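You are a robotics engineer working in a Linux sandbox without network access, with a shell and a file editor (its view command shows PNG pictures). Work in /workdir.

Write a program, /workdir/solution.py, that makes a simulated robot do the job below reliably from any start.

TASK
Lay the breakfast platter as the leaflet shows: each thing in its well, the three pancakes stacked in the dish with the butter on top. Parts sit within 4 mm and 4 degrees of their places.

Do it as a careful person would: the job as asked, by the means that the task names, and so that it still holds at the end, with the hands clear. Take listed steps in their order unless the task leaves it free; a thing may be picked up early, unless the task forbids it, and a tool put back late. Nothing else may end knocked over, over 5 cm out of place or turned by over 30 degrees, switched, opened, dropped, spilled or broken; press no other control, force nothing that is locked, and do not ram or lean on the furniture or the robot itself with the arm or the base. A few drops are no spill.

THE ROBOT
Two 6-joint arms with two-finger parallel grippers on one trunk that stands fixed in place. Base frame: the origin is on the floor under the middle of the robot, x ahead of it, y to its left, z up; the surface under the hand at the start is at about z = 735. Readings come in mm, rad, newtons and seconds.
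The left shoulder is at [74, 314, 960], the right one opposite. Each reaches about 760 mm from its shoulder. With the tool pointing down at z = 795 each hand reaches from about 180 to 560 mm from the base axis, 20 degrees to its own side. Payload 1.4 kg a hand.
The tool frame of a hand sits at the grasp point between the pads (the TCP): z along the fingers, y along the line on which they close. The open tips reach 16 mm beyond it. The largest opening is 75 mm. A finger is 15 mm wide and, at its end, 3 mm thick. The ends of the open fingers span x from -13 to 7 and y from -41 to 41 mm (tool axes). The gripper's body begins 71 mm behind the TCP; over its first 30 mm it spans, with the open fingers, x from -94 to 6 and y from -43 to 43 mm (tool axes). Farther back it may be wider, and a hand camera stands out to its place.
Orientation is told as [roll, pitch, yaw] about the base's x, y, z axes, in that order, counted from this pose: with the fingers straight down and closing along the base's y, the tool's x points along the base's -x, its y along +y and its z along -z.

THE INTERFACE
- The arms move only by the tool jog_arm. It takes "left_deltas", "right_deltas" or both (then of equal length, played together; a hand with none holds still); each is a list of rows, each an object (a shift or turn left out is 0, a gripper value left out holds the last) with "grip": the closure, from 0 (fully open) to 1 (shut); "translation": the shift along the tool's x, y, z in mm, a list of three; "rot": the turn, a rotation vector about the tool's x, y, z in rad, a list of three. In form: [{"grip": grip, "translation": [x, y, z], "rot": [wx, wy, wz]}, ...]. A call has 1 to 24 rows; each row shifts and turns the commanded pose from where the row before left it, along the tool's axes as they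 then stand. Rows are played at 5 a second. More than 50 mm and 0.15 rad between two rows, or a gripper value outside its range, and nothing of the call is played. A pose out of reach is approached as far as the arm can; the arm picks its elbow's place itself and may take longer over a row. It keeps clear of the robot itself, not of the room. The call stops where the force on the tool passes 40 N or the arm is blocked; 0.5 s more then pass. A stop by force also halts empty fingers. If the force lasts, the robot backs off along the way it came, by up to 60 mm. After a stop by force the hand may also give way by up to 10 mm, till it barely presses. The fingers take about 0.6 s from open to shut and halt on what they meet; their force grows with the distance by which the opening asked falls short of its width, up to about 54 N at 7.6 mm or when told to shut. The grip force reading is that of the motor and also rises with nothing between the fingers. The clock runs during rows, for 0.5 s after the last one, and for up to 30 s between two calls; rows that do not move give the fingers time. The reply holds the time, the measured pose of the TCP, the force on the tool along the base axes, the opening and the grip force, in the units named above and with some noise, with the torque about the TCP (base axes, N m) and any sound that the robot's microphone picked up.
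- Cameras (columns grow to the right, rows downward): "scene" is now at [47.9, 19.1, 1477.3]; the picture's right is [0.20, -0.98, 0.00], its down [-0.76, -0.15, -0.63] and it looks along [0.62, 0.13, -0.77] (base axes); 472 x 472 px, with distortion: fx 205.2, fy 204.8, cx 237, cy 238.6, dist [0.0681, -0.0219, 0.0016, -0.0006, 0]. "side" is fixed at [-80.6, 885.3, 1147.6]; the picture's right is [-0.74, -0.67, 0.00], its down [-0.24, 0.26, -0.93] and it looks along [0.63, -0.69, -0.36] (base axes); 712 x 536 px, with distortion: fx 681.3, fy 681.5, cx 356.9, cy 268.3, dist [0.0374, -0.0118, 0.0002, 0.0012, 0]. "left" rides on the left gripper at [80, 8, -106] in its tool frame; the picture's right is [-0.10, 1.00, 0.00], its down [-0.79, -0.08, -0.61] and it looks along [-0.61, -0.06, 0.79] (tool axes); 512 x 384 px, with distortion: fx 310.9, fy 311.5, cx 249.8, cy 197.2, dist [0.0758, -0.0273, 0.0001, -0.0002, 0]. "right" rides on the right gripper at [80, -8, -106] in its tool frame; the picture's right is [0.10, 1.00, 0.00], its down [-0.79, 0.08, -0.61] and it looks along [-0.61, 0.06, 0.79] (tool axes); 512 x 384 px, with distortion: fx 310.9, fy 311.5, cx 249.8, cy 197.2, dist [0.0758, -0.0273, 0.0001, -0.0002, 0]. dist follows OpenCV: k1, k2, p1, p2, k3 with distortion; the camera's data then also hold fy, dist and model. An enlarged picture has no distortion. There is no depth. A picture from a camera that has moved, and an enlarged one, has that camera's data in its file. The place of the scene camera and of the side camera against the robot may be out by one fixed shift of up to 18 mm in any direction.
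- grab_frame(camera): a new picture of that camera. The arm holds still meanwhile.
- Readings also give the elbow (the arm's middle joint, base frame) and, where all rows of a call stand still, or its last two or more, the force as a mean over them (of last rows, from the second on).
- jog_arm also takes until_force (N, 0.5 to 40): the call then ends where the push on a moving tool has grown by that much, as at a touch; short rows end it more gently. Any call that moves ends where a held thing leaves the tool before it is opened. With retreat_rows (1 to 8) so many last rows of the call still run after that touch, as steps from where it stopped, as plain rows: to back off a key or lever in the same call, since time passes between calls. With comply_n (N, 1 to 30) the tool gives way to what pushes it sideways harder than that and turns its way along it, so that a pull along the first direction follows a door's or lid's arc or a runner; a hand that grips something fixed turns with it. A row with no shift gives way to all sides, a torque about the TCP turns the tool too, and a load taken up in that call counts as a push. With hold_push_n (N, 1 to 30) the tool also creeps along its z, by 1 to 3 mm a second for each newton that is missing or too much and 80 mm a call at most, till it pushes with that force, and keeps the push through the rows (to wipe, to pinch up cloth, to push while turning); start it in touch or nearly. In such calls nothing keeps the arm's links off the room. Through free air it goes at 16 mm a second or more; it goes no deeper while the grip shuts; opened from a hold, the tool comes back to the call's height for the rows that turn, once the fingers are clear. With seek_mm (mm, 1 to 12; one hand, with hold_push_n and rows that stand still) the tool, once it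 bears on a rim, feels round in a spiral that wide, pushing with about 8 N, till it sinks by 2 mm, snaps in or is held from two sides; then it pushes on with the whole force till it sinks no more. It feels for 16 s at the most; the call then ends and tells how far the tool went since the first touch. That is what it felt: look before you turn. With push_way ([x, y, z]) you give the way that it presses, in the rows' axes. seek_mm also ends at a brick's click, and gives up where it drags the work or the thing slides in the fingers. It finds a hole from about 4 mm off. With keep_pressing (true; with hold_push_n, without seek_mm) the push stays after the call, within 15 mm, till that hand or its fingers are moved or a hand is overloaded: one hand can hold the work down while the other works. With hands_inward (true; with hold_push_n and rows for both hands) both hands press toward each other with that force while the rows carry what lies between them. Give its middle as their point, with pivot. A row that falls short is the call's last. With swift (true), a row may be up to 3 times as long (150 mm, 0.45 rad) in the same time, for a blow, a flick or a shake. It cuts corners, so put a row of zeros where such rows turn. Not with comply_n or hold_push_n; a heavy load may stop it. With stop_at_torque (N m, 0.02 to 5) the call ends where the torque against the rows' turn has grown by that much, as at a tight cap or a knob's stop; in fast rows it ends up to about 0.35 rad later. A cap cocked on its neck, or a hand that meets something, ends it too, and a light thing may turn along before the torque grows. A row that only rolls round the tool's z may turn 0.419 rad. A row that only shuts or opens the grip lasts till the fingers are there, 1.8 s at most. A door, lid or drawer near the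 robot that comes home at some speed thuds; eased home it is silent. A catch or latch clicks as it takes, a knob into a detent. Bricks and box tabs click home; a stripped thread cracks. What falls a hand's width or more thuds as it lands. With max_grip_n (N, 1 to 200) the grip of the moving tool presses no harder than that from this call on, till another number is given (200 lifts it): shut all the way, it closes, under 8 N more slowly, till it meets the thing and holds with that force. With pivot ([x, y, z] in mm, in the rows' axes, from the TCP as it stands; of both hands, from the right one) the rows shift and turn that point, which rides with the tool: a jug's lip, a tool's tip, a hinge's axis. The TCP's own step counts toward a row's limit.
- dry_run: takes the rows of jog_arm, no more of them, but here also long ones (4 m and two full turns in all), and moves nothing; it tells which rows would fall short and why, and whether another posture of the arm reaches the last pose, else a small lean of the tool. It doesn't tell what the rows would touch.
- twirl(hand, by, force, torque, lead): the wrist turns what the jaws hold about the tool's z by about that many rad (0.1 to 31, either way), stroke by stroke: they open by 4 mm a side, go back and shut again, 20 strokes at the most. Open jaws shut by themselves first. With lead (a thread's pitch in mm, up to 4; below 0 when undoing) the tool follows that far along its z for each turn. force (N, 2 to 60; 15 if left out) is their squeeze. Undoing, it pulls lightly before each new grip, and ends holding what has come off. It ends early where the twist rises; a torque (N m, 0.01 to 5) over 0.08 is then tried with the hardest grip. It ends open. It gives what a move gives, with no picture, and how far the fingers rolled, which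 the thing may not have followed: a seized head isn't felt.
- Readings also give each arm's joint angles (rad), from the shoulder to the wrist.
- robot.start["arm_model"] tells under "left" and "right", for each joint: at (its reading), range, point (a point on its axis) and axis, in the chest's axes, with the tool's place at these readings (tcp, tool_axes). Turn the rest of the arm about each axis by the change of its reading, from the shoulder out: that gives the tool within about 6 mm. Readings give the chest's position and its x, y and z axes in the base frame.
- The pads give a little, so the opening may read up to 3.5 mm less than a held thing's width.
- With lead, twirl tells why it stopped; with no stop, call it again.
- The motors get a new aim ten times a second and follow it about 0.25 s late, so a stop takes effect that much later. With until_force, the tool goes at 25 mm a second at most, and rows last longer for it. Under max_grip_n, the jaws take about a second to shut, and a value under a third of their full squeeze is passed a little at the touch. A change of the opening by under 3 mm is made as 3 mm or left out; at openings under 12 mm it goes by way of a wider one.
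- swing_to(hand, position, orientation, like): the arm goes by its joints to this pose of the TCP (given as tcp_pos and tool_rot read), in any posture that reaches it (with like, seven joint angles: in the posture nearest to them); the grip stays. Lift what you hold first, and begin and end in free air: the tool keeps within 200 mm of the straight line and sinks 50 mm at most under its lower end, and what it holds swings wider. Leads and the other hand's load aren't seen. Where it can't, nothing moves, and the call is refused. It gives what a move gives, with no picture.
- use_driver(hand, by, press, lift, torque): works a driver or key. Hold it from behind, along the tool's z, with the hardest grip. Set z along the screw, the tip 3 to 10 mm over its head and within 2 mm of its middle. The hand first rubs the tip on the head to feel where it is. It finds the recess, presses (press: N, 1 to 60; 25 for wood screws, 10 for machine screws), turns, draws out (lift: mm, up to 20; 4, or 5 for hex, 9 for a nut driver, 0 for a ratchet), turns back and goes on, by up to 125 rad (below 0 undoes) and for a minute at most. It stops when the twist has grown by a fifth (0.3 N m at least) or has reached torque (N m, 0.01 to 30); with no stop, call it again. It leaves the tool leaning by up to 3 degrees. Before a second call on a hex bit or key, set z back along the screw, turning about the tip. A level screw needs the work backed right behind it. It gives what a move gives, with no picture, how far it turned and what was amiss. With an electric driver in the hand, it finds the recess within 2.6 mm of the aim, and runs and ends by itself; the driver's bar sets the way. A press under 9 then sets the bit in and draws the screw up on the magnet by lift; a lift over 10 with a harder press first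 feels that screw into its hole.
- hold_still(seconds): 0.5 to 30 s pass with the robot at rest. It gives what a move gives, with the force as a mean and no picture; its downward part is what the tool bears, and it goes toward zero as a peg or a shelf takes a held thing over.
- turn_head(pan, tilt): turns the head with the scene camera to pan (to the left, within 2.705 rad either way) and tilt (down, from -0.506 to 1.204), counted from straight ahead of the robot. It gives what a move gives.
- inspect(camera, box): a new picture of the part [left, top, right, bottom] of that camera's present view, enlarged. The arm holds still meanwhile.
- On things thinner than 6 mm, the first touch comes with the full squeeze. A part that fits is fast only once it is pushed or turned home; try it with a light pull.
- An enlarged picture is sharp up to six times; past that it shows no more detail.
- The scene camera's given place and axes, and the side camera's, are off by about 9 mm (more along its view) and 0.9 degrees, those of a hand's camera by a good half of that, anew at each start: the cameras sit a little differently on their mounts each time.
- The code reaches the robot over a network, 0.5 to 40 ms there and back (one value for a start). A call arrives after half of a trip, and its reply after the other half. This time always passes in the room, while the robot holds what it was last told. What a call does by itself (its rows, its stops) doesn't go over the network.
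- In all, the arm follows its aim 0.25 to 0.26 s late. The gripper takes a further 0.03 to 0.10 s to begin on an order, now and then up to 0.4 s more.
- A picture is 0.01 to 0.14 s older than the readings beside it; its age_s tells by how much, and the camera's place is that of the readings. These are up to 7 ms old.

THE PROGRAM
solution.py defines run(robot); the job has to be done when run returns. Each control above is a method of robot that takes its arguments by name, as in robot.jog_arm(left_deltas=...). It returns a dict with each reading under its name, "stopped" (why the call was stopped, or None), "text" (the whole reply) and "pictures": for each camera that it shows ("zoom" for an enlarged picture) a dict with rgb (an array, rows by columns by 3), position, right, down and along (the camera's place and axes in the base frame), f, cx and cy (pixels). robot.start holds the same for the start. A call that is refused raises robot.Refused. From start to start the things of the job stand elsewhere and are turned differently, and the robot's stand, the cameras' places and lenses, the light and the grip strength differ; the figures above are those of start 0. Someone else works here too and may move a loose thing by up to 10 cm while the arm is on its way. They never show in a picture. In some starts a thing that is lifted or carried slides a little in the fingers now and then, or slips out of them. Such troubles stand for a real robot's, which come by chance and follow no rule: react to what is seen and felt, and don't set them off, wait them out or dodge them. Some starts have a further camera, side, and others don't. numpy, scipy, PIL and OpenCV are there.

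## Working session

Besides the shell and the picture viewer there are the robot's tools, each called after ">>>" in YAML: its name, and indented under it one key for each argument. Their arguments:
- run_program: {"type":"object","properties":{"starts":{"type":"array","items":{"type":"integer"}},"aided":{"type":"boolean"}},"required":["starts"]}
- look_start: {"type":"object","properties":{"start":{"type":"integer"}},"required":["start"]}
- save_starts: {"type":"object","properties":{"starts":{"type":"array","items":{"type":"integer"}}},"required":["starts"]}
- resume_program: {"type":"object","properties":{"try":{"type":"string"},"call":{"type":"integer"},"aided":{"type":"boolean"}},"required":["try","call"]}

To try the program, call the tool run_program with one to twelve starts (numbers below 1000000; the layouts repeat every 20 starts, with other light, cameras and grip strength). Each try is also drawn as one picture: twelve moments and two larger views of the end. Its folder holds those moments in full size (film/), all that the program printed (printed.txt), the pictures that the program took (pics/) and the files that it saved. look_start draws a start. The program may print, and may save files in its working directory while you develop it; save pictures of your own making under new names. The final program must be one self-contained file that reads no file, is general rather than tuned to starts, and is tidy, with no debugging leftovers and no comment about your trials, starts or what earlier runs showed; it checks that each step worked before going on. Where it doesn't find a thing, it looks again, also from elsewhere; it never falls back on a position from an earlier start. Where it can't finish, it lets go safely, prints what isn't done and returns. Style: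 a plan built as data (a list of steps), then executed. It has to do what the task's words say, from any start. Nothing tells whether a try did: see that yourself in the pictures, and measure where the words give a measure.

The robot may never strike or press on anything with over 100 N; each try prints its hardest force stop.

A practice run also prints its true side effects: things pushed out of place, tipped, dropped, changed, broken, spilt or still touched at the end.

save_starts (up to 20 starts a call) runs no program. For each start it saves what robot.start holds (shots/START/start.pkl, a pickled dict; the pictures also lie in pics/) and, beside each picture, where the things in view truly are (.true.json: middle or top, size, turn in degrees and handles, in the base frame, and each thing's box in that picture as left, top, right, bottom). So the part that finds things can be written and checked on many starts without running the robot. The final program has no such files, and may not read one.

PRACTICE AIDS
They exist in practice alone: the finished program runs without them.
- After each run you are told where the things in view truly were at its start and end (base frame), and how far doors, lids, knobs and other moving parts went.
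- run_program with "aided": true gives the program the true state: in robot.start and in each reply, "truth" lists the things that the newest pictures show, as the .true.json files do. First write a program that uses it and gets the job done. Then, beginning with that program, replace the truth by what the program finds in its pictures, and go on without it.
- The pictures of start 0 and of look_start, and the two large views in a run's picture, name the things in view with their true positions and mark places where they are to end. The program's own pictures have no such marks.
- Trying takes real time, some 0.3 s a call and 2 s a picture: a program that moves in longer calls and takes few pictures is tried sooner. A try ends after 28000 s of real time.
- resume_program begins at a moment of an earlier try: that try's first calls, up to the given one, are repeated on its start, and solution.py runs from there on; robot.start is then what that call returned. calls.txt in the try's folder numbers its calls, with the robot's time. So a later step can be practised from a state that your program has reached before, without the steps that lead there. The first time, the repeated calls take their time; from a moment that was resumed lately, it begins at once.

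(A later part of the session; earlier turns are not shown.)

```bash
cd /workdir/dev; cat src/h_hand.py src/i_planner.py src/k_plan.py
```

```text
# ---------------------------------------------------------------- the hand's shape and its grasps

FULL_OPENING = 75.
# Sections through a finger, in tool axes: z, front edge x, back edge x, thickness.
FINGER = np.array([(16, 7, -6, 3), (6, 7.5, -14, 4.5), (-5, 8, -23, 6), (-15, 8.5, -32, 8), (-25, 9, -42, 12),
                   (-33, 9.5, -54, 15.5), (-41, 10, -68, 19), (-47, 10.5, -93, 22), (-62, 11, -94, 23)])
FINGER_POINTS = np.array([(x, y, z) for z, front, back, thick in FINGER
                          for x in np.linspace(back, front, int((front - back) / (7 + thick / 2)) + 2)
                          for y in ((0, thick) if z > 10 or x in (back, front) else (thick,))])
BODY_POINTS = np.array([(x, y, -66) for x in np.linspace(-96, 8, 6) for y in np.linspace(-43, 43, 5)]
                       + [(x, y, z) for x in (-100, 6) for y in (-43, -14, 14, 43) for z in (-82, -102)]
                       + [(x, 0, -111) for x in (20, 40, 60)]
                       + [(x, y, z) for x, z in ((71, -113), (88, -99), (103, -117)) for y in (-20, 0, 20)], float)
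OUTERMOST = np.vstack([BODY_POINTS[[0, 4, 25, 29]], BODY_POINTS[30:46], BODY_POINTS[-9:], [(0, 0, 0)]])
MOTOR_RADIUS = 42.


def finger_points(T, opening):
    """Points on the fingers, for any array of tool poses and openings."""
    half = np.asarray(opening)[..., None, None] / 2 * T[..., None, :3, 1]
    return np.concatenate([apply(T, FINGER_POINTS) + half, apply(T, FINGER_POINTS * (1, -1, 1)) - half], -2)


def motor_centres(hand, q, T):
    """The middles of the three wrist motors, for any array of joint angles and their tool poses."""
    azimuth, pitch = -SIDES[hand] * q[..., 0], q[..., 1:4].sum(-1, keepdims=True) - np.pi / 2
    radial = np.stack([np.cos(azimuth), np.sin(azimuth), 0 * azimuth], -1)
    wrist = T[..., :3, 3] - T[..., :3, :3] @ WRIST_TO_TCP
    return np.stack([wrist, wrist + 72 * (radial * np.sin(pitch) + UP * np.cos(pitch)),
                     wrist - 74 * (radial * np.cos(pitch) - UP * np.sin(pitch))], -2)


def trunk_gap(hand, q):
    """How far a hand at these joint readings stays from where the robot halts it for its own trunk's sake."""
    T = forward(hand, q)
    points, motors = apply(T, OUTERMOST), motor_centres(hand, q, T)

    def from_slab(p):
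        return np.linalg.norm(np.maximum(np.abs(p - (27, 0, 835)) - (128, 440, 30), 0), axis=-1).min(-1)

    def from_column(p):
        d = np.abs(p - shoulder(hand) + 30 * UP)
        return np.linalg.norm(np.maximum(d - 65 * UP, 0), axis=-1).min(-1)
    return np.minimum.reduce([from_slab(points) - 16, from_slab(motors) - 62, from_column(points) - 66, from_column(motors) - 130])


def hand_triangles(opening):
    """What hides things from the hand's own camera, slightly enlarged."""
    def skin(sections):
        rings = np.array([[(x0, y0, z), (x1, y0, z), (x1, y1, z), (x0, y1, z)] for z, x0, x1, y0, y1 in sections])
        a, b = rings[:-1], rings[1:]
        a2, b2 = np.roll(a, 1, 1), np.roll(b, 1, 1)
        return np.stack([a, a2, b, a2, b2, b], 2).reshape(-1, 3, 3)
    finger = skin([(z + 2, back - 1, front + 1, opening / 2 - 1 - z / 40, opening / 2 + thick + 2)
                   for z, front, back, thick in FINGER[[0, 3, 7, 8]]])
    faces = np.vstack([finger, finger * (1, -1, 1), skin([(z, -94, 10, -66, 66) for z in (-59, -100)])])
    return np.vstack([faces, faces[:, ::-1]])


@dataclass
class Spot:
    """Where the pads meet a thing that stands as it is meant to; heights count from its bottom."""
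    width: float
    height: float
    tips: float = 0.            # the least height of the fingertips
    x: float = 0.
    y: float = 0.
    yaw: float = 0.             # degrees
    lean: float = 0.            # degrees
    depth: float = 8.           # how far the tips reach past the spot
    cost: float = 0.
    pitches: range = range(-140, 141, 7)    # degrees about the line on which the fingers close


class Grasps:
    """The tool's poses in a thing's frame: [variant that the thing's symmetry makes equal, type of grasp]."""

    def __init__(self, kind, force, symmetry, spots, frame=np.eye(3)):
        bottom = (SHAPES[kind].vertices @ frame)[:, 2].min()
        poses, rows = [], []
        for spot in spots:
            for pitch in spot.pitches:
                R = rot_x(spot.lean * DEG) @ rot_z(spot.yaw * DEG) @ rot_y(pitch * DEG) @ DOWN
                drop = max(-R[2] @ (x, 0, spot.depth) for x in FINGER[0, 1:3])
                at = np.array([spot.x, spot.y, bottom + max(spot.height, spot.tips + drop)])
                poses.append(pose(frame) @ pose(R, at - (FINGER[0, 0] - spot.depth) * R[:, 2]))
                rows.append((spot.width, spot.cost))
        self.poses = np.array([pose(rot_z(a)) for a in around(symmetry)])[:, None] @ np.array(poses)
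        self.force, (self.width, self.cost) = force, np.array(rows).T


STEEP = range(-48, 49, 4)
CUTLERY_SPOTS = [Spot(19.2, tips + 3.5, tips, x, yaw=yaw, cost=cost + shallow, pitches=STEEP) for yaw in (0, 180)
                 for x, cost in ((3.5, .5), (-10, .1), (-25, 0), (-45, .5), (-67, 1)) for tips, shallow in ((5.5, 0), (7.5, 1))]
CUTLERY_SPOTS += [Spot(4.9, 7, 3, x, yaw=yaw, depth=4, pitches=pitches)        # by the neck, where room is scarce
                  for yaw, x, pitches in ((0, 19.5, range(-28, 1, 4)), (180, 22, range(-28, -11, 4)))]
GRASPS = {kind: Grasps(kind, *rest) for kind, rest in {      # force, symmetry, spots
    'dish': (200, 36, [Spot(3.6, 20, 12.5, y=63.6, yaw=yaw, lean=-6, pitches=STEEP[::2]) for yaw in (0, 180)]),
    'pancake': (3, 36, [Spot(56, 13, 4), Spot(56, 17, 8, cost=.7)]),
    'butter': (3, 4, [Spot(22.2, 8, 3, pitches=STEEP), Spot(22.2, 12, 7, cost=1, pitches=STEEP),
                      Spot(22.2, 7.6, -20, depth=6, cost=2)]),
    'egg cup': (30, 36, [Spot(42, 35, depth=11)]),
    'egg': (10, 36, [Spot(42.6, 24), Spot(42.6, 24, depth=4, cost=1.5)]
            + [Spot(54, 27, lean=lean, cost=2, pitches=range(1)) for lean in (-90, 90)]),
    'cruet': (30, 36, [Spot(41.6, 32), Spot(41.6, 42, cost=.5)]),
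    'pot': (30, 36, [Spot(46, 20, 9), Spot(46, 30, cost=.5)]),
    'lid': (30, 36, [Spot(14.6, 22, 14)]),
    'cup': (30, 1, [Spot(58, 38, yaw=side + yaw, cost=abs(yaw) / 60) for side in (0, 180) for yaw in range(-30, 31, 10)]),
    'napkin': (12, 1, [Spot(32, 16, 8.5, x, yaw=yaw, cost=abs(x) / 45, pitches=STEEP) for yaw in (0, 180) for x in (0, -28, 28)],
               rot_y(-np.pi / 2)),
    'fork': (30, 1, CUTLERY_SPOTS),
    'spoon': (30, 1, CUTLERY_SPOTS),
}.items()}


# ---------------------------------------------------------------- planning

CLUTTER_TOP = TABLE + 125
MOVE_COST = 3.
# Spare opening, room around the fingers, whether unknown things count, and the cost of doing without.
CLEARANCES = ((4, 2, False, 2), (9, 2, False, 1), (9, 4, False, .8), (18, 4, False, .6), (18, 10, False, .4), (9, 2, True, 2.5))


class Room:
    """What a hand has to keep clear of."""

    def __init__(self, world, without=None):
        self.heights, self.failures = world.heights(without), world.failures

        def slab(margin):
            covered = (np.abs(grid_in(world.slab.pose)) < np.add((155, 440), margin)).all(-1)
            return covered * np.float32(world.slab.pose[2, 3] + 30 + margin)
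        self.solid = np.maximum.reduce([self.heights, world.leaflet, slab(4)])
        self.feared = np.maximum.reduce([self.solid, slab(14), world.clutter * np.float32(CLUTTER_TOP)])
        self.grown = {}

    def gap(self, points, margin, feared=False):
        """The least height of the points above anything within `margin` mm of them."""
        if (margin, feared) not in self.grown:
            self.grown[margin, feared] = cv2.dilate(self.feared if feared else self.solid, disc(margin)).reshape(-1)
        return (points[..., 2] - self.grown[margin, feared][cells(points)]).min(-1)

    def hand_gap(self, hand, q, T, opening, margin, feared=False):
        """The same for a whole hand; its body and wrist are given more room than its fingers."""
        return np.minimum.reduce([self.gap(finger_points(T, opening), margin, feared),
                                  self.gap(apply(T, BODY_POINTS), margin + 6, feared) - margin - 2,
                                  self.gap(motor_centres(hand, q, T), margin + 36, feared) - MOTOR_RADIUS - margin])


def posture(model, T):
    """Joint angles for tool poses, and a cost for lying near the arm's limits: infinite beyond them."""
    q, spare = joints_for(model.hand, inverse(model.base()) @ T)
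    slack = np.minimum(q - model.values[2] - JOINT_RANGE[0], JOINT_RANGE[1] - q + model.values[2]).min(-1)
    cost = np.maximum(45 - spare, 0) / 25 + np.maximum(25 - spare, 0) / 6 + np.maximum(.25 - slack, 0) * 6
    return q, np.where((spare > 4) & (slack > .08), cost, np.inf)


def strain(model, T, width, room):
    """How awkward it is to hold something of that width with the tool at each of the poses T."""
    q, cost = posture(model, T)
    tilt = np.arccos(np.clip(-T[..., 2, 2], -1, 1)) / DEG
    ok = np.isfinite(cost) & (tilt < 63) & (np.abs(T[..., 2, 1]) < .5)
    width = np.broadcast_to(width, cost.shape)
    ok[ok] = room.hand_gap(model.hand, q[ok], T[ok], width[ok] + 4, 0) > .8
    q, T, tilt, width = q[ok], T[ok], tilt[ok], width[ok]
    extra = (tilt / 40) ** 2 + (np.maximum(tilt - 35, 0) / 15) ** 2 + 5 * np.abs(T[:, 2, 1])
    for spare, margin, feared, price in CLEARANCES:
        extra += price * (room.hand_gap(model.hand, q, T, np.minimum(width + spare, FULL_OPENING), margin, feared) < .8)
    for hand, tool in room.failures:
        extra += 2.5 * (hand == model.hand) * (angle_between(tool, T) < .35) * (np.linalg.norm((T - tool)[:, :3, 3], axis=1) < 30)
    gap = trunk_gap(model.hand, q - model.bend(q))
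    cost[ok] += np.where(gap > 0, extra + np.maximum(22 - gap, 0) / 6, np.inf)
    return np.where(ok, cost, np.inf)


def way_out(T):
    """The steepest direction that leads straight out from between the fingers."""
    return unit(UP - T[2, 1] * T[:3, 1])


def levelled(T, depth=8.):
    """Tool poses turned about their pads until the fingers close on a level line."""
    y = unit(T[..., :3, 1] * (1, 1, 0))
    z = unit(T[..., :3, 2] - y * (y * T[..., :3, 2]).sum(-1, keepdims=True))
    level = T.copy()
    level[..., :3, :] = np.stack([np.cross(y, z), y, z, T[..., :3, 3] + depth * (T[..., :3, 2] - z)], -1)
    return level


LYING = spun([rot_y(np.pi / 2)], 12)
# How each kind may be put down on the way; upright if it is not listed.
RESTING_ATTITUDES = {'cup': spun(FLAT, 12), 'butter': spun(FLAT, 4, np.pi / 2), 'fork': spun(FLAT, 12), 'spoon': spun(FLAT, 12),
                     'napkin': LYING, 'cruet': FLAT + LYING, 'egg': spun([rot_y(1.85)], 12)}


def cradled(cup, world):
    """The poses in which an egg cup holds an egg that does not point up yet."""
    if cup.pose[2, 2] < .99 or not world.on_platter(cup.pose):
        return []
    return [(pose(R, cup.pose[:3, 3] + (34.4 - 3 * R[2, 2] ** 2) * UP + 4.6 * R[:, 2]), 0.) for R in tilts((25, 8), (50, 12), (75, 12))]


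def resting_places(world, thing, room, count=14):
    """Poses, well spread, at which a thing can be left for a moment; each with a cost."""
    shape, platter = thing.shape, world.platter
    high, low = cv2.dilate(room.feared, disc(8)).reshape(-1), cv2.erode(room.heights, disc(8)).reshape(-1)
    spots = apply(platter, np.insert(np.mgrid[-170:171:10, -400:401:10].reshape(2, -1).T, 2, 0, axis=1).astype(float))
    places = [place for cup in world.others() if thing.kind == 'egg' and cup.kind == 'egg cup' for place in cradled(cup, world)]
    for R in RESTING_ATTITUDES.get(thing.kind, FLAT):
        points = shape.points[:150] @ R.T
        lift = -(shape.vertices @ R[2]).min()
        under = cells(spots[:, None] + points)
        level = high[under].max(1)
        flat = (level - low[under].min(1) < .5) & (level < PLATTER_TOP + 1) & world.on_table[under].all(1)
        free = np.c_[spots[flat, :2], level[flat]]
        chosen = []
        if len(free):
            nearest = 60 + np.abs(free[:, 1] - platter[1, 3]).max() - np.abs(free[:, 1] - platter[1, 3])
            while len(chosen) < count and nearest.max() > 30:
                chosen.append(free[nearest.argmax()])
                nearest = np.minimum(nearest, np.linalg.norm(free - chosen[-1], axis=1) * (1.3 - np.abs(free[:, 1] - platter[1, 3]) / 500))
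        risk = 4. if thing.kind == 'egg' else .7 if thing.kind == 'cruet' and R[2, 2] < .5 else 0.
        places += [(pose(R, spot + lift * UP), risk) for spot in chosen]
    return places


@dataclass
class Move:
    """One pick and place: the hand, the tool's pose in the thing's frame, and where the thing is to go."""
    hand: str
    grasp: np.ndarray
    held: np.ndarray            # the thing's pose in the tool's frame once the fingers have shut
    width: float
    target: np.ndarray
    final: bool


def plan_move(world, models, thing, goal, ready=None):
    """The first move of the easiest way to the goal, or to any resting place if there is no goal.

    `ready` is a hand that hovers over the thing, with its tool's pose; grasps close to that are preferred.
    """
    room, table = Room(world, thing), GRASPS[thing.kind]

    def strains(tools, spare=0):
        return np.array([strain(models[hand], tools, table.width + spare, room) for hand in SIDES])

    def release_strains(tools):
        """The load never sits in the fingers just as planned: a release costs more if that can spoil it."""
        return strains(tools) + 3 * np.isinf(sum(strains(tools @ pose(rot_y(a)), 2) for a in (-3 * DEG, 3 * DEG)))

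    tools = thing.pose @ table.poses
    slant = np.abs(tools[..., 2, 1])
    pick = np.hstack([strains(tools, 3), strains(levelled(tools), 3 + 12 * slant) + np.where(slant < .6, 12 * slant, np.inf)])
    pick, tools = pick + table.cost, np.vstack([tools, levelled(tools)])
    if ready is not None:
        pick[list(SIDES).index(ready[0])] -= np.maximum(1.2 - 2 * angle_between(ready[1], tools), 0)
    places = [] if goal is None else [(goal, 0.)]
    put = np.array([1.3 * release_strains(T @ table.poses).min(1) for T, _ in places]).reshape((-1,) + pick[:, 0].shape)
    if goal is None or (pick.min(1) + put[0]).min() > MOVE_COST + 2:
        stops = resting_places(world, thing, room)
        there = np.array([strains(T @ table.poses, 3).min(1) + risk / 2 for T, risk in stops]).reshape((-1,) + put.shape[1:])
        onward = np.zeros(len(stops)) if goal is None else np.full(len(stops), np.inf)
        for _ in range(0 if goal is None else 3):
            best = np.concatenate([put, there + onward[:, None, None]]).min(0)
            onward = (there + table.cost + best).min((1, 2)) + MOVE_COST
        places, put = places + stops, np.concatenate([put, there + onward[:, None, None]])
    total = pick.min(1) + put
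    if not np.isfinite(total).any():
        raise Hopeless(f'no way to move the {thing.kind}')
    place, hand, grasp = np.unravel_index(total.argmin(), total.shape)
    variant, target = pick[hand, :, grasp].argmin(), places[place][0]
    move = Move(list(SIDES)[hand], inverse(thing.pose) @ tools[variant, grasp], inverse(table.poses[variant % len(table.poses), grasp]),
                table.width[grasp], target, target is goal)
    move.cost = total.min()
    return move


def viewpoints(model, room, target, distance, leans, margin=16):
    """Tool poses in free air from which the hand's camera sees a point ahead of the fingers; their joint angles; costs."""
    mount = model.mount()
    sight = mount[:3, :3] @ unit(np.array([0, -.27, 1]))
    upright = pose(aligning(DOWN @ sight, -UP) @ DOWN)
    upright[:3, 3] = distance * UP - upright[:3, :3] @ mount[:3, 3]
    T = np.array([pose(lean @ rot_z(roll), target) for lean in leans for roll in around(18)]) @ upright
    q, cost = posture(model, T)
    ok = np.isfinite(cost) & (T[:, 2, 2] < -.3)
    ok[ok] = room.hand_gap(model.hand, q[ok], T[ok], FULL_OPENING, margin, True) > margin
    ok[ok] = trunk_gap(model.hand, q[ok] - model.values[2]) > 15
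    return T[ok], q[ok], cost[ok]


def within_reach(model, T):
    """Tool poses drawn toward the shoulder, and turned at the wrist, as far as is needed to reach them."""
    base = model.base()
    for _ in range(3):
        lack = np.maximum(5 - joints_for(model.hand, inverse(base) @ T)[1], 0)
        wrist = T[..., :3, 3] - T[..., :3, :3] @ WRIST_TO_TCP
        T = shifted(T, unit((shoulder(model.hand) - wrist) * (1, 1, 0)) * lack[..., None])
    q = np.clip(joints_for(model.hand, inverse(base) @ T)[0], *(JOINT_RANGE + model.values[2] + [[.06], [-.06]]))
    return base @ forward(model.hand, q)


def crossing(model, start, end, level):
    """Tool poses from one pose to another; with `level`, such that a load turns about the vertical where it can."""
    hand, base, t = model.hand, model.base(), np.linspace(0, 1, 25)[:, None]
    q0, q1 = (joints_for(hand, inverse(base) @ T)[0] for T in (start, end))
    path = base @ forward(hand, q0 + t * (q1 - q0))
    change = end[:3, :3] @ start[:3, :3].T
    yaw = 2 * np.arctan2(change[1, 0] - change[0, 1], 1 + np.trace(change))
    for spin in sorted(yaw + np.array([-2, 0, 2]) * np.pi, key=abs) if level else ():
        rest, even = turn_of(rot_z(-spin) @ change), path.copy()
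        even[:, :3, :3] = [rot_z(spin * s) @ turn(rest * s) @ start[:3, :3] for s in t.ravel()]
        q, cost = posture(model, within_reach(model, even))
        if np.isfinite(cost[2:-2]).all() and np.abs(np.diff(q, axis=0)).max() < .5:
            return even
    return path


def arch(heights):
    """The lowest curve over these heights that does not sag anywhere."""
    i, j, k = np.ogrid[(slice(len(heights)),) * 3]
    chords = heights[i] + (heights[j] - heights[i]) * (k - i) / np.maximum(j - i, 1)
    return np.where((i <= k) & (k <= j), chords, -np.inf).max((0, 1))


def way_over(model, room, start, end, opening, load=None, margin=16):
    """Three legs of tool poses: up, across just above everything on the way, and down."""
    across = crossing(model, start, end, load is not None)
    for _ in range(2):
        q = joints_for(model.hand, inverse(model.base()) @ across)[0]
        gap = room.hand_gap(model.hand, q, across, opening, margin, True)
        if load is not None:
            gap = np.minimum(gap, room.gap(apply(across, load), margin, True))
        needed = across[:, 2, 3] + np.maximum(margin - gap, 0)
        across[:, 2, 3] = arch(needed)
        across = within_reach(model, across)
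    up, down = (within_reach(model, np.array([shifted(T, z * UP) for z in np.linspace(0, top[2, 3] - T[2, 3], 6)]))
                for T, top in ((start, across[0]), (end, across[-1])))
    return [up, across, down[::-1]]


# ---------------------------------------------------------------- the plan

@dataclass(eq=False)
class Step:
    """Put a thing of this kind over the middle of a well or slot."""
    kind: str
    well: str
    height: float = 0.          # of its bottom above the well's floor
    sinks: float = 0.           # how far it goes into a close fit
    let_go: float = 0.          # how far above its place it is let go; below zero, it is pressed home
    attitude: np.ndarray = field(default_factory=lambda: np.eye(3))
    thing: Thing = None
    leeway: float = 2.4         # mm and degrees; it grows with each try

    @property
    def seat(self):
        """The thing's place in the platter's frame."""
        x, y = {**ROUND_WELLS, **SLOTS}[self.well][:2]
        return pose(self.attitude, (x, y, self.height - WELL_DEPTH - (SHAPES[self.kind].vertices @ self.attitude[2]).min()))


PLAN = [
    Step('dish', 'dish', sinks=WELL_DEPTH, let_go=-.5),
    Step('pancake', 'dish', 6),
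    Step('pancake', 'dish', 30),
    Step('pancake', 'dish', 54),
    Step('butter', 'dish', 77.7),
    Step('egg cup', 'egg cup', sinks=WELL_DEPTH, let_go=-.5),
    Step('cruet', 'cruet', sinks=WELL_DEPTH, let_go=-.5),
    Step('pot', 'pot', sinks=WELL_DEPTH, let_go=-.5),
    Step('egg', 'egg cup', 28.2, let_go=-1.5),
    Step('lid', 'pot', 33.8, sinks=6, let_go=-.5),
    Step('cup', 'cup', sinks=WELL_DEPTH, let_go=-.5, attitude=rot_z(-np.pi / 2)),
    Step('napkin', 'napkin', sinks=WELL_DEPTH, attitude=rot_y(np.pi / 2)),
    Step('spoon', 'spoon', sinks=WELL_DEPTH, let_go=1),
    Step('fork', 'fork', sinks=WELL_DEPTH, let_go=1),
]
```

```bash
cd /workdir/dev; cat src/g_world.py src/j_arm.py
```

```text
# ---------------------------------------------------------------- the table and what lies on it

CELL = 2.
GRID_CENTRE, GRID_HALF = np.array([480., 0.]), np.array([420., 860.])
GRID = np.dstack(np.meshgrid(*(c + np.arange(-h, h + 1, CELL) for c, h in zip(GRID_CENTRE, GRID_HALF)), indexing='ij'))
RING_ON_BOARD = (117, -80, 7)
SHAPES['slab'] = Shape(bar(-100, 155, 880, 0, 60, ''))     # the plate on which the arms stand
SLAB_CENTRE = np.array([0., 0., 835.])


def cells(points):
    """Flat indices into a height map."""
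    ij = np.clip(((points[..., :2] - GRID[0, 0]) / CELL + .5).astype(np.int32), 0, np.array(GRID.shape[:2], np.int32) - 1)
    return ij[..., 0] * GRID.shape[1] + ij[..., 1]


def disc(radius):
    n = int(round(radius / CELL))
    return (np.hypot(*np.mgrid[-n:n + 1, -n:n + 1]) <= n + .3).astype(np.uint8)


def grid_in(T):
    return (GRID - T[:2, 3]) @ rot_z(heading(T))[:2, :2]


def beyond_rectangle(points, half, corner):
    """How far points lie outside a rectangle with round corners; negative inside."""
    over = np.abs(points) - half + corner
    return np.linalg.norm(np.maximum(over, 0), axis=-1) + np.minimum(over.max(-1), 0) - corner


def raise_to(heights, points):
    np.maximum.at(heights.reshape(-1), cells(points), points[:, 2])


def likeness(tone, colour):
    """How well tones, taken against the wood's, agree with a colour: 0 to 1."""
    mean, spread = np.array(COLOURS[colour], np.float32)
    return 1 / (1 + (((tone - mean) / spread) ** 2).sum(-1) / 6) ** 3


def wood_tone(view, platter):
    uv = view.project(apply(platter, np.insert(np.mgrid[-100:101:8., -165:166:8.].reshape(2, -1).T, 2, 0, axis=1)))
    tone = sample(view.tone, uv)
    return np.median(tone[view.contains(uv) & wooden(tone)], 0)


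@dataclass(eq=False)
class Thing:
    kind: str
    pose: np.ndarray = None     # None while it is lost
    seat: np.ndarray = None     # its place in the platter's frame
    views: list = field(default_factory=list)       # pictures of it where it now lies
    last_seen: np.ndarray = None
    mirages: list = field(default_factory=list)     # where the head's camera seemed to show it, but it was not

    @property
    def shape(self):
        return SHAPES[self.kind]

    def lose(self):
        self.last_seen, self.pose, self.views = self.pose[:3, 3], None, []

    def triangles(self):
        return apply(self.pose, self.shape.vertices)[self.shape.faces]

    def points(self):
        return apply(self.pose, np.vstack([self.shape.points, self.shape.vertices]))


class World:
    """Everything seen so far, in a frame in which the platter is level."""

    def __init__(self, platter):
        self.platter, self.boards, self.fixtures, self.things = platter, [], [], []
        self.slab = Thing('slab', pose(p=SLAB_CENTRE))
        self.failures = []                                              # hands and tool poses at which a move went wrong
        self.wood = {}                                                  # the wood's tone in each camera
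        self.leaflet = np.zeros(GRID.shape[:2], np.float32)             # heights
        self.clutter = np.zeros(GRID.shape[:2], bool)                   # where something unknown may stand
        self.level()

    def level(self):
        """Rebuild the height map of the table, the boards and the platter."""
        ground = np.full(GRID.shape[:2], TABLE, np.float32)
        for board in self.boards:
            ground[beyond_rectangle(grid_in(board), BOARD_HALF, 15) < 0] = BOARD_TOP
        local = grid_in(self.platter)
        ground[beyond_rectangle(local, PLATTER_HALF, 20) < 0] = PLATTER_TOP
        for x, y, r in ROUND_WELLS.values():
            ground[np.linalg.norm(local - (x, y), axis=-1) < r] = PLATTER_TOP - WELL_DEPTH
        for x, y, a, b in SLOTS.values():
            ground[(np.abs(local - (x, y)) < (a, b)).all(-1)] = PLATTER_TOP - WELL_DEPTH
        for fixture in self.fixtures:
            raise_to(ground, fixture.points())
        self.ground, self.sunken = ground, (beyond_rectangle(local, PLATTER_HALF, 20) < -3).reshape(-1)
        front = np.mean([board[0, 3] - BOARD_HALF[0] for board in self.boards] or [self.platter[0, 3] - 170])
        self.on_table = (GRID[..., 0] > max(front, 190)).reshape(-1)

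    def others(self, thing=None):
        return [other for other in self.things if other is not thing and other.pose is not None]

    def upon(self, thing):
        """The things that lie on a thing."""
        if thing.pose is None:
            return []
        bottom = thing.points()[:, 2].min()
        return [other for other in self.others(thing) if other.points()[:, 2].min() > bottom + 3
                and np.linalg.norm((other.pose - thing.pose)[:2, 3]) < min(.7 * thing.shape.radius, 30)]

    def heights(self, *without):
        heights = self.ground.copy()
        for other in self.others():
            if other not in without:
                raise_to(heights, other.points())
        return cv2.morphologyEx(heights, cv2.MORPH_CLOSE, np.ones((2, 2), np.uint8))

    def hiding(self, eye, centre, radius, without=None):
        """The triangles of whatever may stand between an eye and a ball."""
        way = unit(centre - eye)
        near = [other for other in self.others(without)
                if np.linalg.norm(np.cross(other.pose[:3, 3] - eye, way)) < radius + other.shape.radius]
        return [other.triangles() for other in near + [self.slab]]

    def tones(self, view, uv=None):
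        return (view.tone if uv is None else sample(view.tone, uv)) - self.wood[view.camera]

    def find_boards(self, view):
        tone, covered, _ = plan_view(view, self.tones(view), BOARD_TOP, GRID_CENTRE, GRID_HALF, CELL)
        evidence = (likeness(tone, 'green') - likeness(tone, 'wood')) * covered
        self.boards = []
        for side in (1, -1):
            best, n = (0,), 105
            for yaw in np.arange(-12, 12.1, 1.) * DEG:
                local = np.mgrid[-n:n + 1, -n:n + 1].transpose(1, 2, 0) * CELL @ rot_z(yaw)[:2, :2]
                beyond = (np.abs(local) - BOARD_HALF).max(-1)
                template = (np.clip(-beyond, -1, 1) * (beyond < 16)).astype(np.float32)
                score = cv2.filter2D(evidence, -1, template) * (side * grid_in(self.platter)[..., 1] > 200)
                if score.max() > best[0]:
                    best = (score.max(), pose(rot_z(yaw), (*GRID.reshape(-1, 2)[score.argmax()], BOARD_TOP)))
            if best[0] > 4000:
                self.boards.append(best[1])
                if side > 0:
                    self.fixtures = [Thing('ring', best[1] @ pose(p=RING_ON_BOARD))]
        self.level()

    def find_leaflet(self, view):
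        """The leaflet leans back from its lower edge, which is where paper begins behind the platter."""
        tone, covered, points = plan_view(view, self.tones(view), TABLE, self.platter[:2, 3] + (290, 0), (170, 340), CELL)
        paper = ((tone[..., 1] > -.08) & (tone[..., 2] < -.26) & covered).astype(np.uint8)
        paper = cv2.morphologyEx(paper, cv2.MORPH_OPEN, np.ones((2, 9), np.uint8))
        front = points[paper.argmax(0), np.arange(paper.shape[1]), :2][paper.any(0)]
        best = (60, None)
        for yaw in np.arange(-30, 30.1, .5) * DEG:
            local = front @ rot_z(yaw)[:2, :2]
            agree = np.abs(local[:, :1] - local[:, 0]) < 2.5
            row = agree[agree.sum(1).argmax()] if len(front) else agree
            if row.sum() > best[0]:
                best = (row.sum(), pose(rot_z(yaw), (*front[row].mean(0), TABLE)))
        edge = best[1] if best[1] is not None else self.platter @ pose(p=(170, 0, 0))
        local = grid_in(edge)
        within = (local[..., 0] > -2) & (np.abs(local[..., 1]) < 240)
        self.leaflet = np.where(within, TABLE + np.minimum(8 + 1.5 * local[..., 0], 270), 0).astype(np.float32)
        self.leaflet_edge = edge

    def find_clutter(self, view):
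        """Mark sharp outlines that belong to nothing known."""
        tone, covered, _ = plan_view(view, self.tones(view), TABLE, GRID_CENTRE, GRID_HALF, CELL)
        steep = np.linalg.norm(np.stack(np.gradient(tone, axis=(0, 1)), -1) * CONTRAST[:, None], axis=-2)
        odd = ((steep * (.6, 1)).max(-1) > .07) | (likeness(tone, 'wood') < .03) | ~covered
        known = (self.ground > TABLE).astype(np.uint8)
        for thing in self.others():
            known.reshape(-1)[cells(view.on_plane(view.project(thing.points()), TABLE))] = 1
        odd &= (cv2.dilate(known, disc(18)) == 0) & (GRID[..., 0] > 260) & (np.abs(grid_in(self.platter)[..., 1]) > 340)
        odd &= cv2.erode(self.on_table.reshape(odd.shape).astype(np.uint8), disc(20)) > 0
        self.clutter = cv2.morphologyEx(odd.astype(np.uint8), cv2.MORPH_CLOSE, disc(16)) > 0

    # -- measuring things

    def resting(self, thing):
        """A prior that makes a thing touch what is under it, and lie flat where that is flat."""
        heights = self.heights(thing, *self.upon(thing))
        floor, bumps = cv2.erode(heights, disc(4)).reshape(-1), cv2.dilate(heights, disc(2)).reshape(-1)

        def prior(T):
            points = apply(T, thing.shape.points[:1500])
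            under = cells(points)
            gap = np.clip(0, (points[:, 2] - bumps[under]).min(), (points[:, 2] - floor[under]).min())
            firm = 1 / (1.2 + (points[:, 2] - floor[under]).min() - (points[:, 2] - bumps[under]).min())
            up = T[2, :3]
            faces = np.vstack([np.eye(3), -np.eye(3)]) if thing.kind in BOXES else np.array([UP, -UP, unit(up * (1, 1, 0))])
            lean = np.cross(T[:3, :3] @ faces[(faces @ up).argmax()], UP)
            flat = bumps[under].max() - floor[under].min() < 1 and np.linalg.norm(lean) < .35
            stiff = 0 if thing.kind == 'egg' else 1 / DEG if flat else .2 / DEG if thing.kind in RIVALS else .04 / DEG
            return np.diag([0, 0, firm, stiff, stiff, 0]), np.r_[0, 0, -gap * firm, stiff * lean]
        return prior

    def near_seat(self, thing, T):
        return thing.seat is not None and np.linalg.norm((self.platter @ thing.seat - T)[:3, 3]) < 15

    def mark_wells(self, view):
        """Keep the rims of the wells and slots from being taken for the outlines of things."""
        view.taken = np.zeros(view.rgb.shape[:2], np.uint8)
        for rim in RIMS:
            rim = apply(self.platter, rim)
            uv = view.project(rim)
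            width = int(2 + 1.2 / view.mm_per_pixel(rim).mean())
            for a, b in zip(uv, np.roll(uv, 1, 0)):
                if view.contains(np.array([a, b]), -60).all():
                    cv2.line(view.taken, *(tuple(int(round(x)) for x in end) for end in (a, b)), 1, width)

    def fit(self, thing, T, views, reaches, prior, shape=None, fussy=1.):
        """Fit a thing's outline, and grade it by outline and colours; `fussy` tells how much the colours count."""
        shape = shape or thing.shape
        hiding = {view: view.blockers + self.hiding(view.pose[:3, 3], T[:3, 3], shape.radius, thing) for view in views}

        def edges_of(T, view):
            points, along, keys, share = outline(shape, T, view, hiding[view])
            shown = (points[:, 2] > PLATTER_TOP) | ~self.sunken[cells(points)]
            if len(points):
                shown &= keys.any(1) | (sample(view.taken, view.project(points)) == 0)
            return points[shown], along[shown], keys[shown], share
        fit = fit_edges(T, views, edges_of, reaches, prior)
        points, colours = apply(fit.pose, shape.points[:400]), shape.colours[shape.point_face[:400]]
        grades = []
        for view, match in zip(views, fit.match):
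            seen = view.sees(points, hiding[view] + [apply(fit.pose, shape.vertices)[shape.faces]])
            tone = self.tones(view, view.project(points))
            likes = [likeness(tone[seen & (colours == c)], c) for c in set(colours)]
            weights = [min(len(like), 4 if c == 'steel' else 12) for c, like in zip(set(colours), likes)]
            colour = sum(w * like.mean() for w, like in zip(weights, likes) if w) / max(sum(weights), 1)
            grades.append(match * min(1., colour / fussy / (.45 if view.camera == 'scene' else .22)))
        fit.grade = float(np.dot(grades, fit.sight) / max(sum(fit.sight), .3))
        return fit

    def unexplained(self, view, without=None):
        """The pixels that show the table's working area, less the things known there."""
        small = np.dstack(np.meshgrid(*(np.arange(0, n, 4.) for n in view.size)))
        spots = view.on_plane(small, PLATTER_TOP + 5)
        local = np.abs(apply(inverse(self.platter), spots) - (60, 0, 0))
        inside = (local[..., 0] < 270) & (local[..., 1] < 600) & (self.leaflet.reshape(-1)[cells(spots)] < TABLE + 60)
        inside[inside] = view.sees(spots[inside], view.blockers + [self.slab.triangles()])
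        mask = cv2.resize(inside.astype(np.uint8), tuple(view.size), interpolation=cv2.INTER_NEAREST)
        for other in self.others(without):
            uv = view.project(apply(other.pose, other.shape.vertices))
            if view.contains(uv).any():
                cv2.fillConvexPoly(mask, cv2.convexHull(uv.astype(np.int32)), 0)
        return mask

    def candidates(self, thing, view, near=None, count=7):
        """Spots on the table where the picture suggests this thing."""
        tone, colour = self.tones(view), LOOKS[thing.kind][0]
        like = likeness(tone, colour)
        if colour != 'shell':
            like /= like + likeness(tone, 'wood') + likeness(tone, 'green') + .1
        like *= self.unexplained(view, thing)
        z = BOARD_TOP + min(thing.shape.height / 2, 20)
        score, covered, points = plan_view(view, like, z, GRID_CENTRE, GRID_HALF, 2 * CELL)
        blur = {'dish': 28, 'lid': 4, 'butter': 6, 'fork': 8, 'spoon': 8}.get(thing.kind, 11)
        score = cv2.GaussianBlur(score * covered, (0, 0), blur / (2 * CELL))
        if near is not None:
            score *= np.linalg.norm(points[..., :2] - near[:2], axis=-1) < 160
        if thing.kind == 'egg':
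            score[score < .3] = 0
            score[score > 0] *= roundness(view, points[score > 0], 23)
        peaks = np.flatnonzero((score == cv2.dilate(score, disc(8))) & (score > .2 * score.max()) & (score > .02))
        return points.reshape(-1, 3)[peaks[np.argsort(-score.reshape(-1)[peaks])[:count]]]

    def guesses(self, thing, view, spot, attitudes, count=3):
        """The poses near a spot at which the thing's colours and outline roughly agree with the picture."""
        shape, eye = thing.shape, view.pose[:3, 3]
        floor = cv2.erode(self.heights(thing, *self.upon(thing)), disc(6)).reshape(-1)
        frame = aligning(UP, unit(spot - eye))
        play, distance = int(6 + shape.radius / 4) * 2, np.linalg.norm(spot - eye)
        n = int(shape.radius * 1.6 + play)
        patch = spot + np.insert(np.mgrid[-n:n + 1, -n:n + 1].transpose(1, 2, 0), 2, 0, axis=-1) @ frame.T
        tone = self.tones(view, view.project(patch))
< truncated lines 279-389 >
....6)
        change = twist_between(thing.pose, fit.pose, thing.pose[:3, 3])
        log('confirm', thing, fit, change[:3], change[5] / DEG)
        still = np.linalg.norm(change[:3]) < 2.5 and abs(change[5]) * thing.shape.radius < 3
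        return fit.sight[0] < .3 or (fit.grade > FOUND and still)

    def handle_evidence(self, cup, T, views):
        """Each bit of the handle's outline counts for this pose if the pictures show it, and against if not."""
        total = 0.
        for view in views:
            hiding = view.blockers + self.hiding(view.pose[:3, 3], T[:3, 3], cup.shape.radius, cup)
            points, along, keys, _ = outline(cup.shape, T, view, hiding, 260)
            handle = np.linalg.norm(apply(inverse(T), points)[:, :2], axis=1) > 31
            if handle.sum() > 1:
                _, offset, clear = find_edges(view, points[handle], along[handle], keys[handle], 1.5)
                blue = likeness(self.tones(view, view.project(points[handle])), 'blue')
                total += (clear * np.exp(-offset ** 2 / 3) * (.7 + .3 * (blue > .02)) - .35).sum()
        return total

    def move_platter(self, T):
        """Take over a new level pose of the platter; what stands on it goes along."""
        T = pose(rot_z(heading(T)), (*T[:2, 3], PLATTER_TOP))
        for thing in self.others():
            if self.on_platter(thing.pose):
                thing.pose, thing.views = T @ inverse(self.platter) @ thing.pose, []
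        self.platter = T
        self.level()

    def on_platter(self, T, margin=0.):
        return beyond_rectangle(apply(inverse(self.platter), T[:3, 3])[:2], PLATTER_HALF, 20) < margin


RIVALS = {'fork': 'spoon', 'spoon': 'fork'}
ON_SLOT_RIM = [pose(rot_x(side * 15 * DEG), (0, side * 1.3, 2.2)) for side in (-1, 1)]     # a handle with one edge on the rim
SURE, LIKELY, FOUND = .88, .75, .5      # grades of a fit


def hold_level(T, goal):
    """Equations that let T slide and spin, but keep the height and the lean of a goal."""
    weights = np.array([.1, .1, 2, 2 / DEG, 2 / DEG, .2 / DEG])
    return np.diag(weights), weights * twist_between(T, goal, T[:3, 3])


def usual_way_up(kind, T):
    """Of the poses that look the same, the one that is most like the thing's pose on the platter."""
    if kind == 'napkin':
        turns = [flip @ rot_z(a) for flip in (np.eye(3), rot_x(np.pi)) for a in around(360)]
        return T @ pose(max(turns, key=lambda R: (T[0, :3] @ R[:, 2]) - T[2, :3] @ R[:, 0]))
    return T @ pose(rot_x(np.pi)) if kind in ('pancake', 'butter') and T[2, 2] < 0 else T


def roundness(view, centres, radius):
    """How much of the outline of a ball at each of these centres shows in the picture."""
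    scale = 1 / np.median(view.mm_per_pixel(centres)) if len(centres) else 1
    slope_v, slope_u = np.gradient(view.tone * CONTRAST, axis=(0, 1))
    energy = (slope_u ** 2 + slope_v ** 2).sum(-1)
    doubled = np.dstack([(slope_u ** 2 - slope_v ** 2).sum(-1), 2 * (slope_u * slope_v).sum(-1)]) / (energy + .0008 / scale ** 2)[..., None]
    doubled = cv2.GaussianBlur(doubled, (0, 0), 2 * scale)
    way = unit(centres - view.pose[:3, 3])
    first = unit(np.cross(way, (0, 1, 0)))
    a = around(24)[:, None]
    uv = view.project(centres[:, None] + radius * (np.cos(a) * first[:, None] + np.sin(a) * np.cross(way, first)[:, None]))
    out = unit(uv - uv.mean(1, keepdims=True))
    weights = np.stack([out[..., 0] ** 2 - out[..., 1] ** 2, 2 * out[..., 0] * out[..., 1]], -1)
    parts = [(sample(doubled, uv[i:i + 30000]) * weights[i:i + 30000]).sum(-1).mean(1) for i in range(0, len(uv), 30000)]
    return np.maximum(np.concatenate(parts + [[]]), 0)



# ---------------------------------------------------------------- moving an arm

FRICTION = np.array([.007, .0055, .012, .0135, .015, .0145])    # how far a moving joint trails its aim,
BURDEN = np.array([0, .0024, 0, 0, 0, 0])                       # how much more for each N m that it bears,
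TAUT = np.array([.6, 0, 0, .25, .6, .6])                        # and the share of this that takes up its play at rest
RELUCTANCE = np.array([1.5, 1.2, 2., 1., .6, .7])               # against using each joint for a small correction
JOINT_SETS = np.array(list(product((0, 1), repeat=6)))
LIFTER = np.eye(6)[1]                                           # the joint that raises and lowers the whole arm


def reading(reply, hand):
    return pose(Rotation.from_euler('xyz', reply[hand + '_tool_rot']).as_matrix() @ DOWN, reply[hand + '_tcp_pos'])


def within(across, along, degrees):
    """A leeway for a twist: level and vertical shifts in mm, and turns."""
    return np.array([across, across, along] + [degrees * DEG] * 3)


def closure(opening):
    return float(np.clip(1 - opening / FULL_OPENING, 0, 1))


class Arm:
    """One arm. All poses that it takes and gives are true poses in the world's frame."""

    def __init__(self, robot, hand):
        self.robot, self.hand = robot, hand
        self.command = reading(robot.start, hand)
        self.model = ArmModel(hand, inverse(self.command) @ View(robot.start['pictures'][hand], hand).told)
        self.offset = np.eye(4)         # a correction of the model that holds near the present pose
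        self.in_step = True             # whether `command` is known to be the robot's own
        self.parked = False
        self.sag = np.zeros(6)          # how far the joints would rest from their aims if there were no friction
        self.way = np.zeros(6)          # the way in which each joint last moved
        self.load = self.held = None    # the thing in the hand, and its pose in the tool's frame
        self.load_width = 0.
        self.note(robot.start)

    def note(self, reply):
        self.reply, self.opening = reply, reply[self.hand + '_opening']
        self.joints = joints_for(self.hand, reading(reply, self.hand))[0]

    @property
    def aim(self):
        return joints_for(self.hand, self.command)[0]

    @property
    def q(self):
        """The joint readings, less the twist that the motors' effort puts into them."""
        return self.joints + self.model.bend(self.joints, self.aim - self.joints) - self.model.bend(self.joints)

    @property
    def tool(self):
        return self.offset @ self.model.tool(self.joints, self.aim - self.joints)

    def near(self, T, angle, distance):
        return angle_between(self.tool, T) < angle and np.linalg.norm((T - self.tool)[:2, 3]) < distance

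    # -- talking to the robot

    def jog(self, rows, **options):
        """Play rows; tell whether they were all in reach."""
        self.parked = False
        self.note(self.robot.jog_arm(**{self.hand + '_deltas': rows}, **options))
        stopped, text = self.reply['stopped'], self.reply['text']
        if self.load is not None and (self.opening < self.load_width / 2 - 2 or 'left the tool' in text):
            self.load.pose = self.tool @ self.held
            self.load.lose()
            self.load = self.held = None
            stopped = stopped or 'it lost its load'
        if self.reply['stopped'] or 'out of reach' in text:
            self.command, self.in_step = reading(self.reply, self.hand), bool(self.reply['stopped'])
            self.get_in_step()
        if stopped or 'leant on' in text:
            raise Trouble(f'the {self.hand} arm stopped: {stopped or "it touched something"}')
        return 'out of reach' not in text

    def get_in_step(self):
        """Give the robot a fresh command, as its own is unknown after a row that fell short."""
        if not self.in_step:
            T = forward(self.hand, self.joints + self.sag)
            try:
                self.note(self.robot.swing_to(
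                    hand=self.hand, position=T[:3, 3].tolist(), like=self.reply[self.hand + '_joint angles'],
                    orientation=Rotation.from_matrix(T[:3, :3] @ DOWN).as_euler('xyz').tolist()))
                self.command, self.in_step = T, True
            except self.robot.Refused:
                pass

    def play(self, aims, grip=None):
        """Give the motors one aim after another, a row for each unless the step is too long for one."""
        aims, reached = list(aims), True
        while aims:
            rows = []
            while aims and len(rows) < 24:
                step, change = inverse(self.command) @ forward(self.hand, aims[0]), aims[0] - self.aim
                parts = int(max(np.linalg.norm(step[:3, 3]) / 40, np.linalg.norm(turn_of(step)) / .12, np.abs(change).max() / .2)) + 1
                T = forward(self.hand, self.aim + change / parts if parts > 1 else aims.pop(0))
                step, self.command = inverse(self.command) @ T, T
                rows.append({'translation': step[:3, 3].tolist(), 'rot': turn_of(step).tolist()})
            if grip is not None:
                rows[0]['grip'], grip = grip, None
            reached = self.jog(rows)
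        return reached

    # -- allowing for friction

    def lead(self, q, way):
        """How far the aims have to lead joints at q to move each one its way, or to leave it be."""
        return self.sag + np.where(way, way, TAUT * self.way) * (FRICTION + BURDEN * np.abs(gravity_torque(self.hand, q)))

    def drive(self, path, ways, grip=None):
        """Move the joints along a path, then ease off until friction holds them; tell whether it was all in reach."""
        aims = [q + self.lead(q, way) for q, way in zip(path, ways)]
        self.way = np.where(ways[-1], ways[-1], self.way)
        reached = self.play(aims + aims[-1:] * 2 + [path[-1] + self.lead(path[-1], np.zeros(6))], grip)
        self.get_in_step()
        return reached

    def learn_sag(self, change):
        self.sag = np.clip(self.sag + change, -.06, .06)

    def follow(self, legs, pace=30., grip=None):
        """Go along legs of tool poses, at about `pace` mm a row."""
        path, ways = [self.q], [np.zeros(6)]
        for leg in legs:
            q = self.model.readings_for(inverse(self.offset) @ leg)
            length = np.maximum(np.linalg.norm(np.diff(leg[:, :3, 3], axis=0), axis=1), 270 * np.abs(np.diff(q, axis=0)).max(1))
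            run = np.r_[0, np.cumsum(length)]
            if run[-1] < 1:
                continue
            at = np.linspace(0, run[-1], int(run[-1] / pace) + 2)
            q = np.stack([np.interp(at, run, column) for column in q.T], 1)
            for here, step in zip(q, np.gradient(q, axis=0)):
                path.append(here)
                ways.append(np.where(np.abs(step) > .0015, np.sign(step), ways[-1]))
        if self.drive(path[1:] or path, ways[1:] or ways, grip):
            self.learn_sag(.6 * (path[-1] - self.q) * np.abs(ways[-1]))

    def travel(self, T, room, opening=None, margin=16):
        """Go to a pose by way of free air, opening the fingers to a given width on the way."""
        self.offset = np.eye(4)
        load = None if self.load is None else apply(self.held, self.load.shape.points[:200])
        legs = way_over(self.model, room, self.tool, within_reach(self.model, T), max(self.opening, opening or 0), load, margin)
        self.follow(legs, 36 if load is None else 28, None if opening is None else closure(opening))

    def go_straight(self, T, grip=None):
        start = self.tool
        step = twist_between(start, T, start[:3, 3])
        path = np.array([twisted(start, s * step, start[:3, 3]) for s in np.linspace(0, 1, 6)])
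        self.follow([within_reach(self.model, path)], 10, grip)

    def rise(self, by):
        self.go_straight(shifted(self.tool, by * way_out(self.tool)))

    def miss(self, T, point):
        return twist_between(self.tool, T, apply(self.tool, point))

    def jacobian(self, point):
        """How each joint moves and turns a point in the tool's frame."""
        tool, pivots, axes = chain(self.hand, self.q)
        return np.c_[np.cross(axes, apply(tool, point) - pivots), axes].T

    def correction(self, T, point, leeway, reluctance):
        """Joint steps toward T. No joint goes just where it is told, so as few are used as will do."""
        J, miss = self.jacobian(point) / leeway[:, None], self.miss(T, point) / leeway
        used = J.T * JOINT_SETS[..., None]
        steps = np.linalg.solve(used @ used.transpose(0, 2, 1) + 200 * np.eye(6), used @ miss[:, None])[..., 0]
        return steps[(((miss - steps @ J.T) ** 2 + 200 * steps ** 2).sum(1) + JOINT_SETS @ reluctance).argmin()]

    def settle(self, T, point, leeway, tries, hover=None):
        """Edge the tool toward T until a point in the tool's frame is near enough; return what that point still lacks.

        With `hover`, a least and a greatest height, stay that far short of T, so that the lifting joint alone can do the rest.
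        """
        for attempt in range(tries + 1):
            step = self.correction(T, point, leeway * (1 + attempt / 14), RELUCTANCE - (3 * LIFTER if hover else 0))
            lack, lift = self.miss(T, point)[:3], self.jacobian(point)[:3, 1]
            if hover:
                lack -= lift * lack[2] / lift[2]
                step[1] = 0 if hover[0] < -lift[2] * step[1] < hover[1] else step[1] + np.mean(hover) / lift[2]
            goal, way = self.q + step, np.sign(step)
            if attempt == tries or not step.any() or not self.drive([goal] * 2, [way] * 2):
                break
            stuck = (goal - self.q) * way > np.abs(step) - .0012
            self.learn_sag(.5 * (goal - self.q) * np.abs(way) + .3 * stuck * (self.lead(goal, way) - self.sag) * np.abs(way))
        log('settle', attempt, bool(hover), self.miss(T, point)[2])
        return lack

    def set_down(self, T, point):
        """Go the last few mm down to T, pressing gently on whatever comes first; return what the point still lacks."""
        lack = self.miss(T, point)[:3]
        for extra in (1.5, 3.5, 5):
            before, step = lack[2], LIFTER * (lack[2] - extra) / self.jacobian(point)[2, 1]
            self.drive([self.q + share * step for share in (.1, .4, .7, 1)], [LIFTER] * 4)
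            lack = self.miss(T, point)[:3]
            if lack[2] > -1.2 or (extra > 1.5 and lack[2] < before + 1):
                break
        return lack

    # -- fingers and camera

    def shut(self, force):
        """Close the fingers until they stand still."""
        self.jog([{'grip': 1.}, {}], max_grip_n=force)
        for _ in range(4):
            before = self.opening
            self.jog([{}])
            if before - self.opening < .6:
                break
        self.load_width = self.opening

    def open(self, width):
        self.load = self.held = None
        self.jog([{'grip': closure(width)}, {}])

    def look(self):
        view = View(self.robot.grab_frame(camera=self.hand)['pictures'][self.hand], self.hand)
        view.pose = self.tool @ self.model.mount()
        view.blockers = [apply(self.tool, hand_triangles(self.opening))]
        view.slack = .3
        if self.load is not None:
            self.load.pose = self.tool @ self.held
        return view
```

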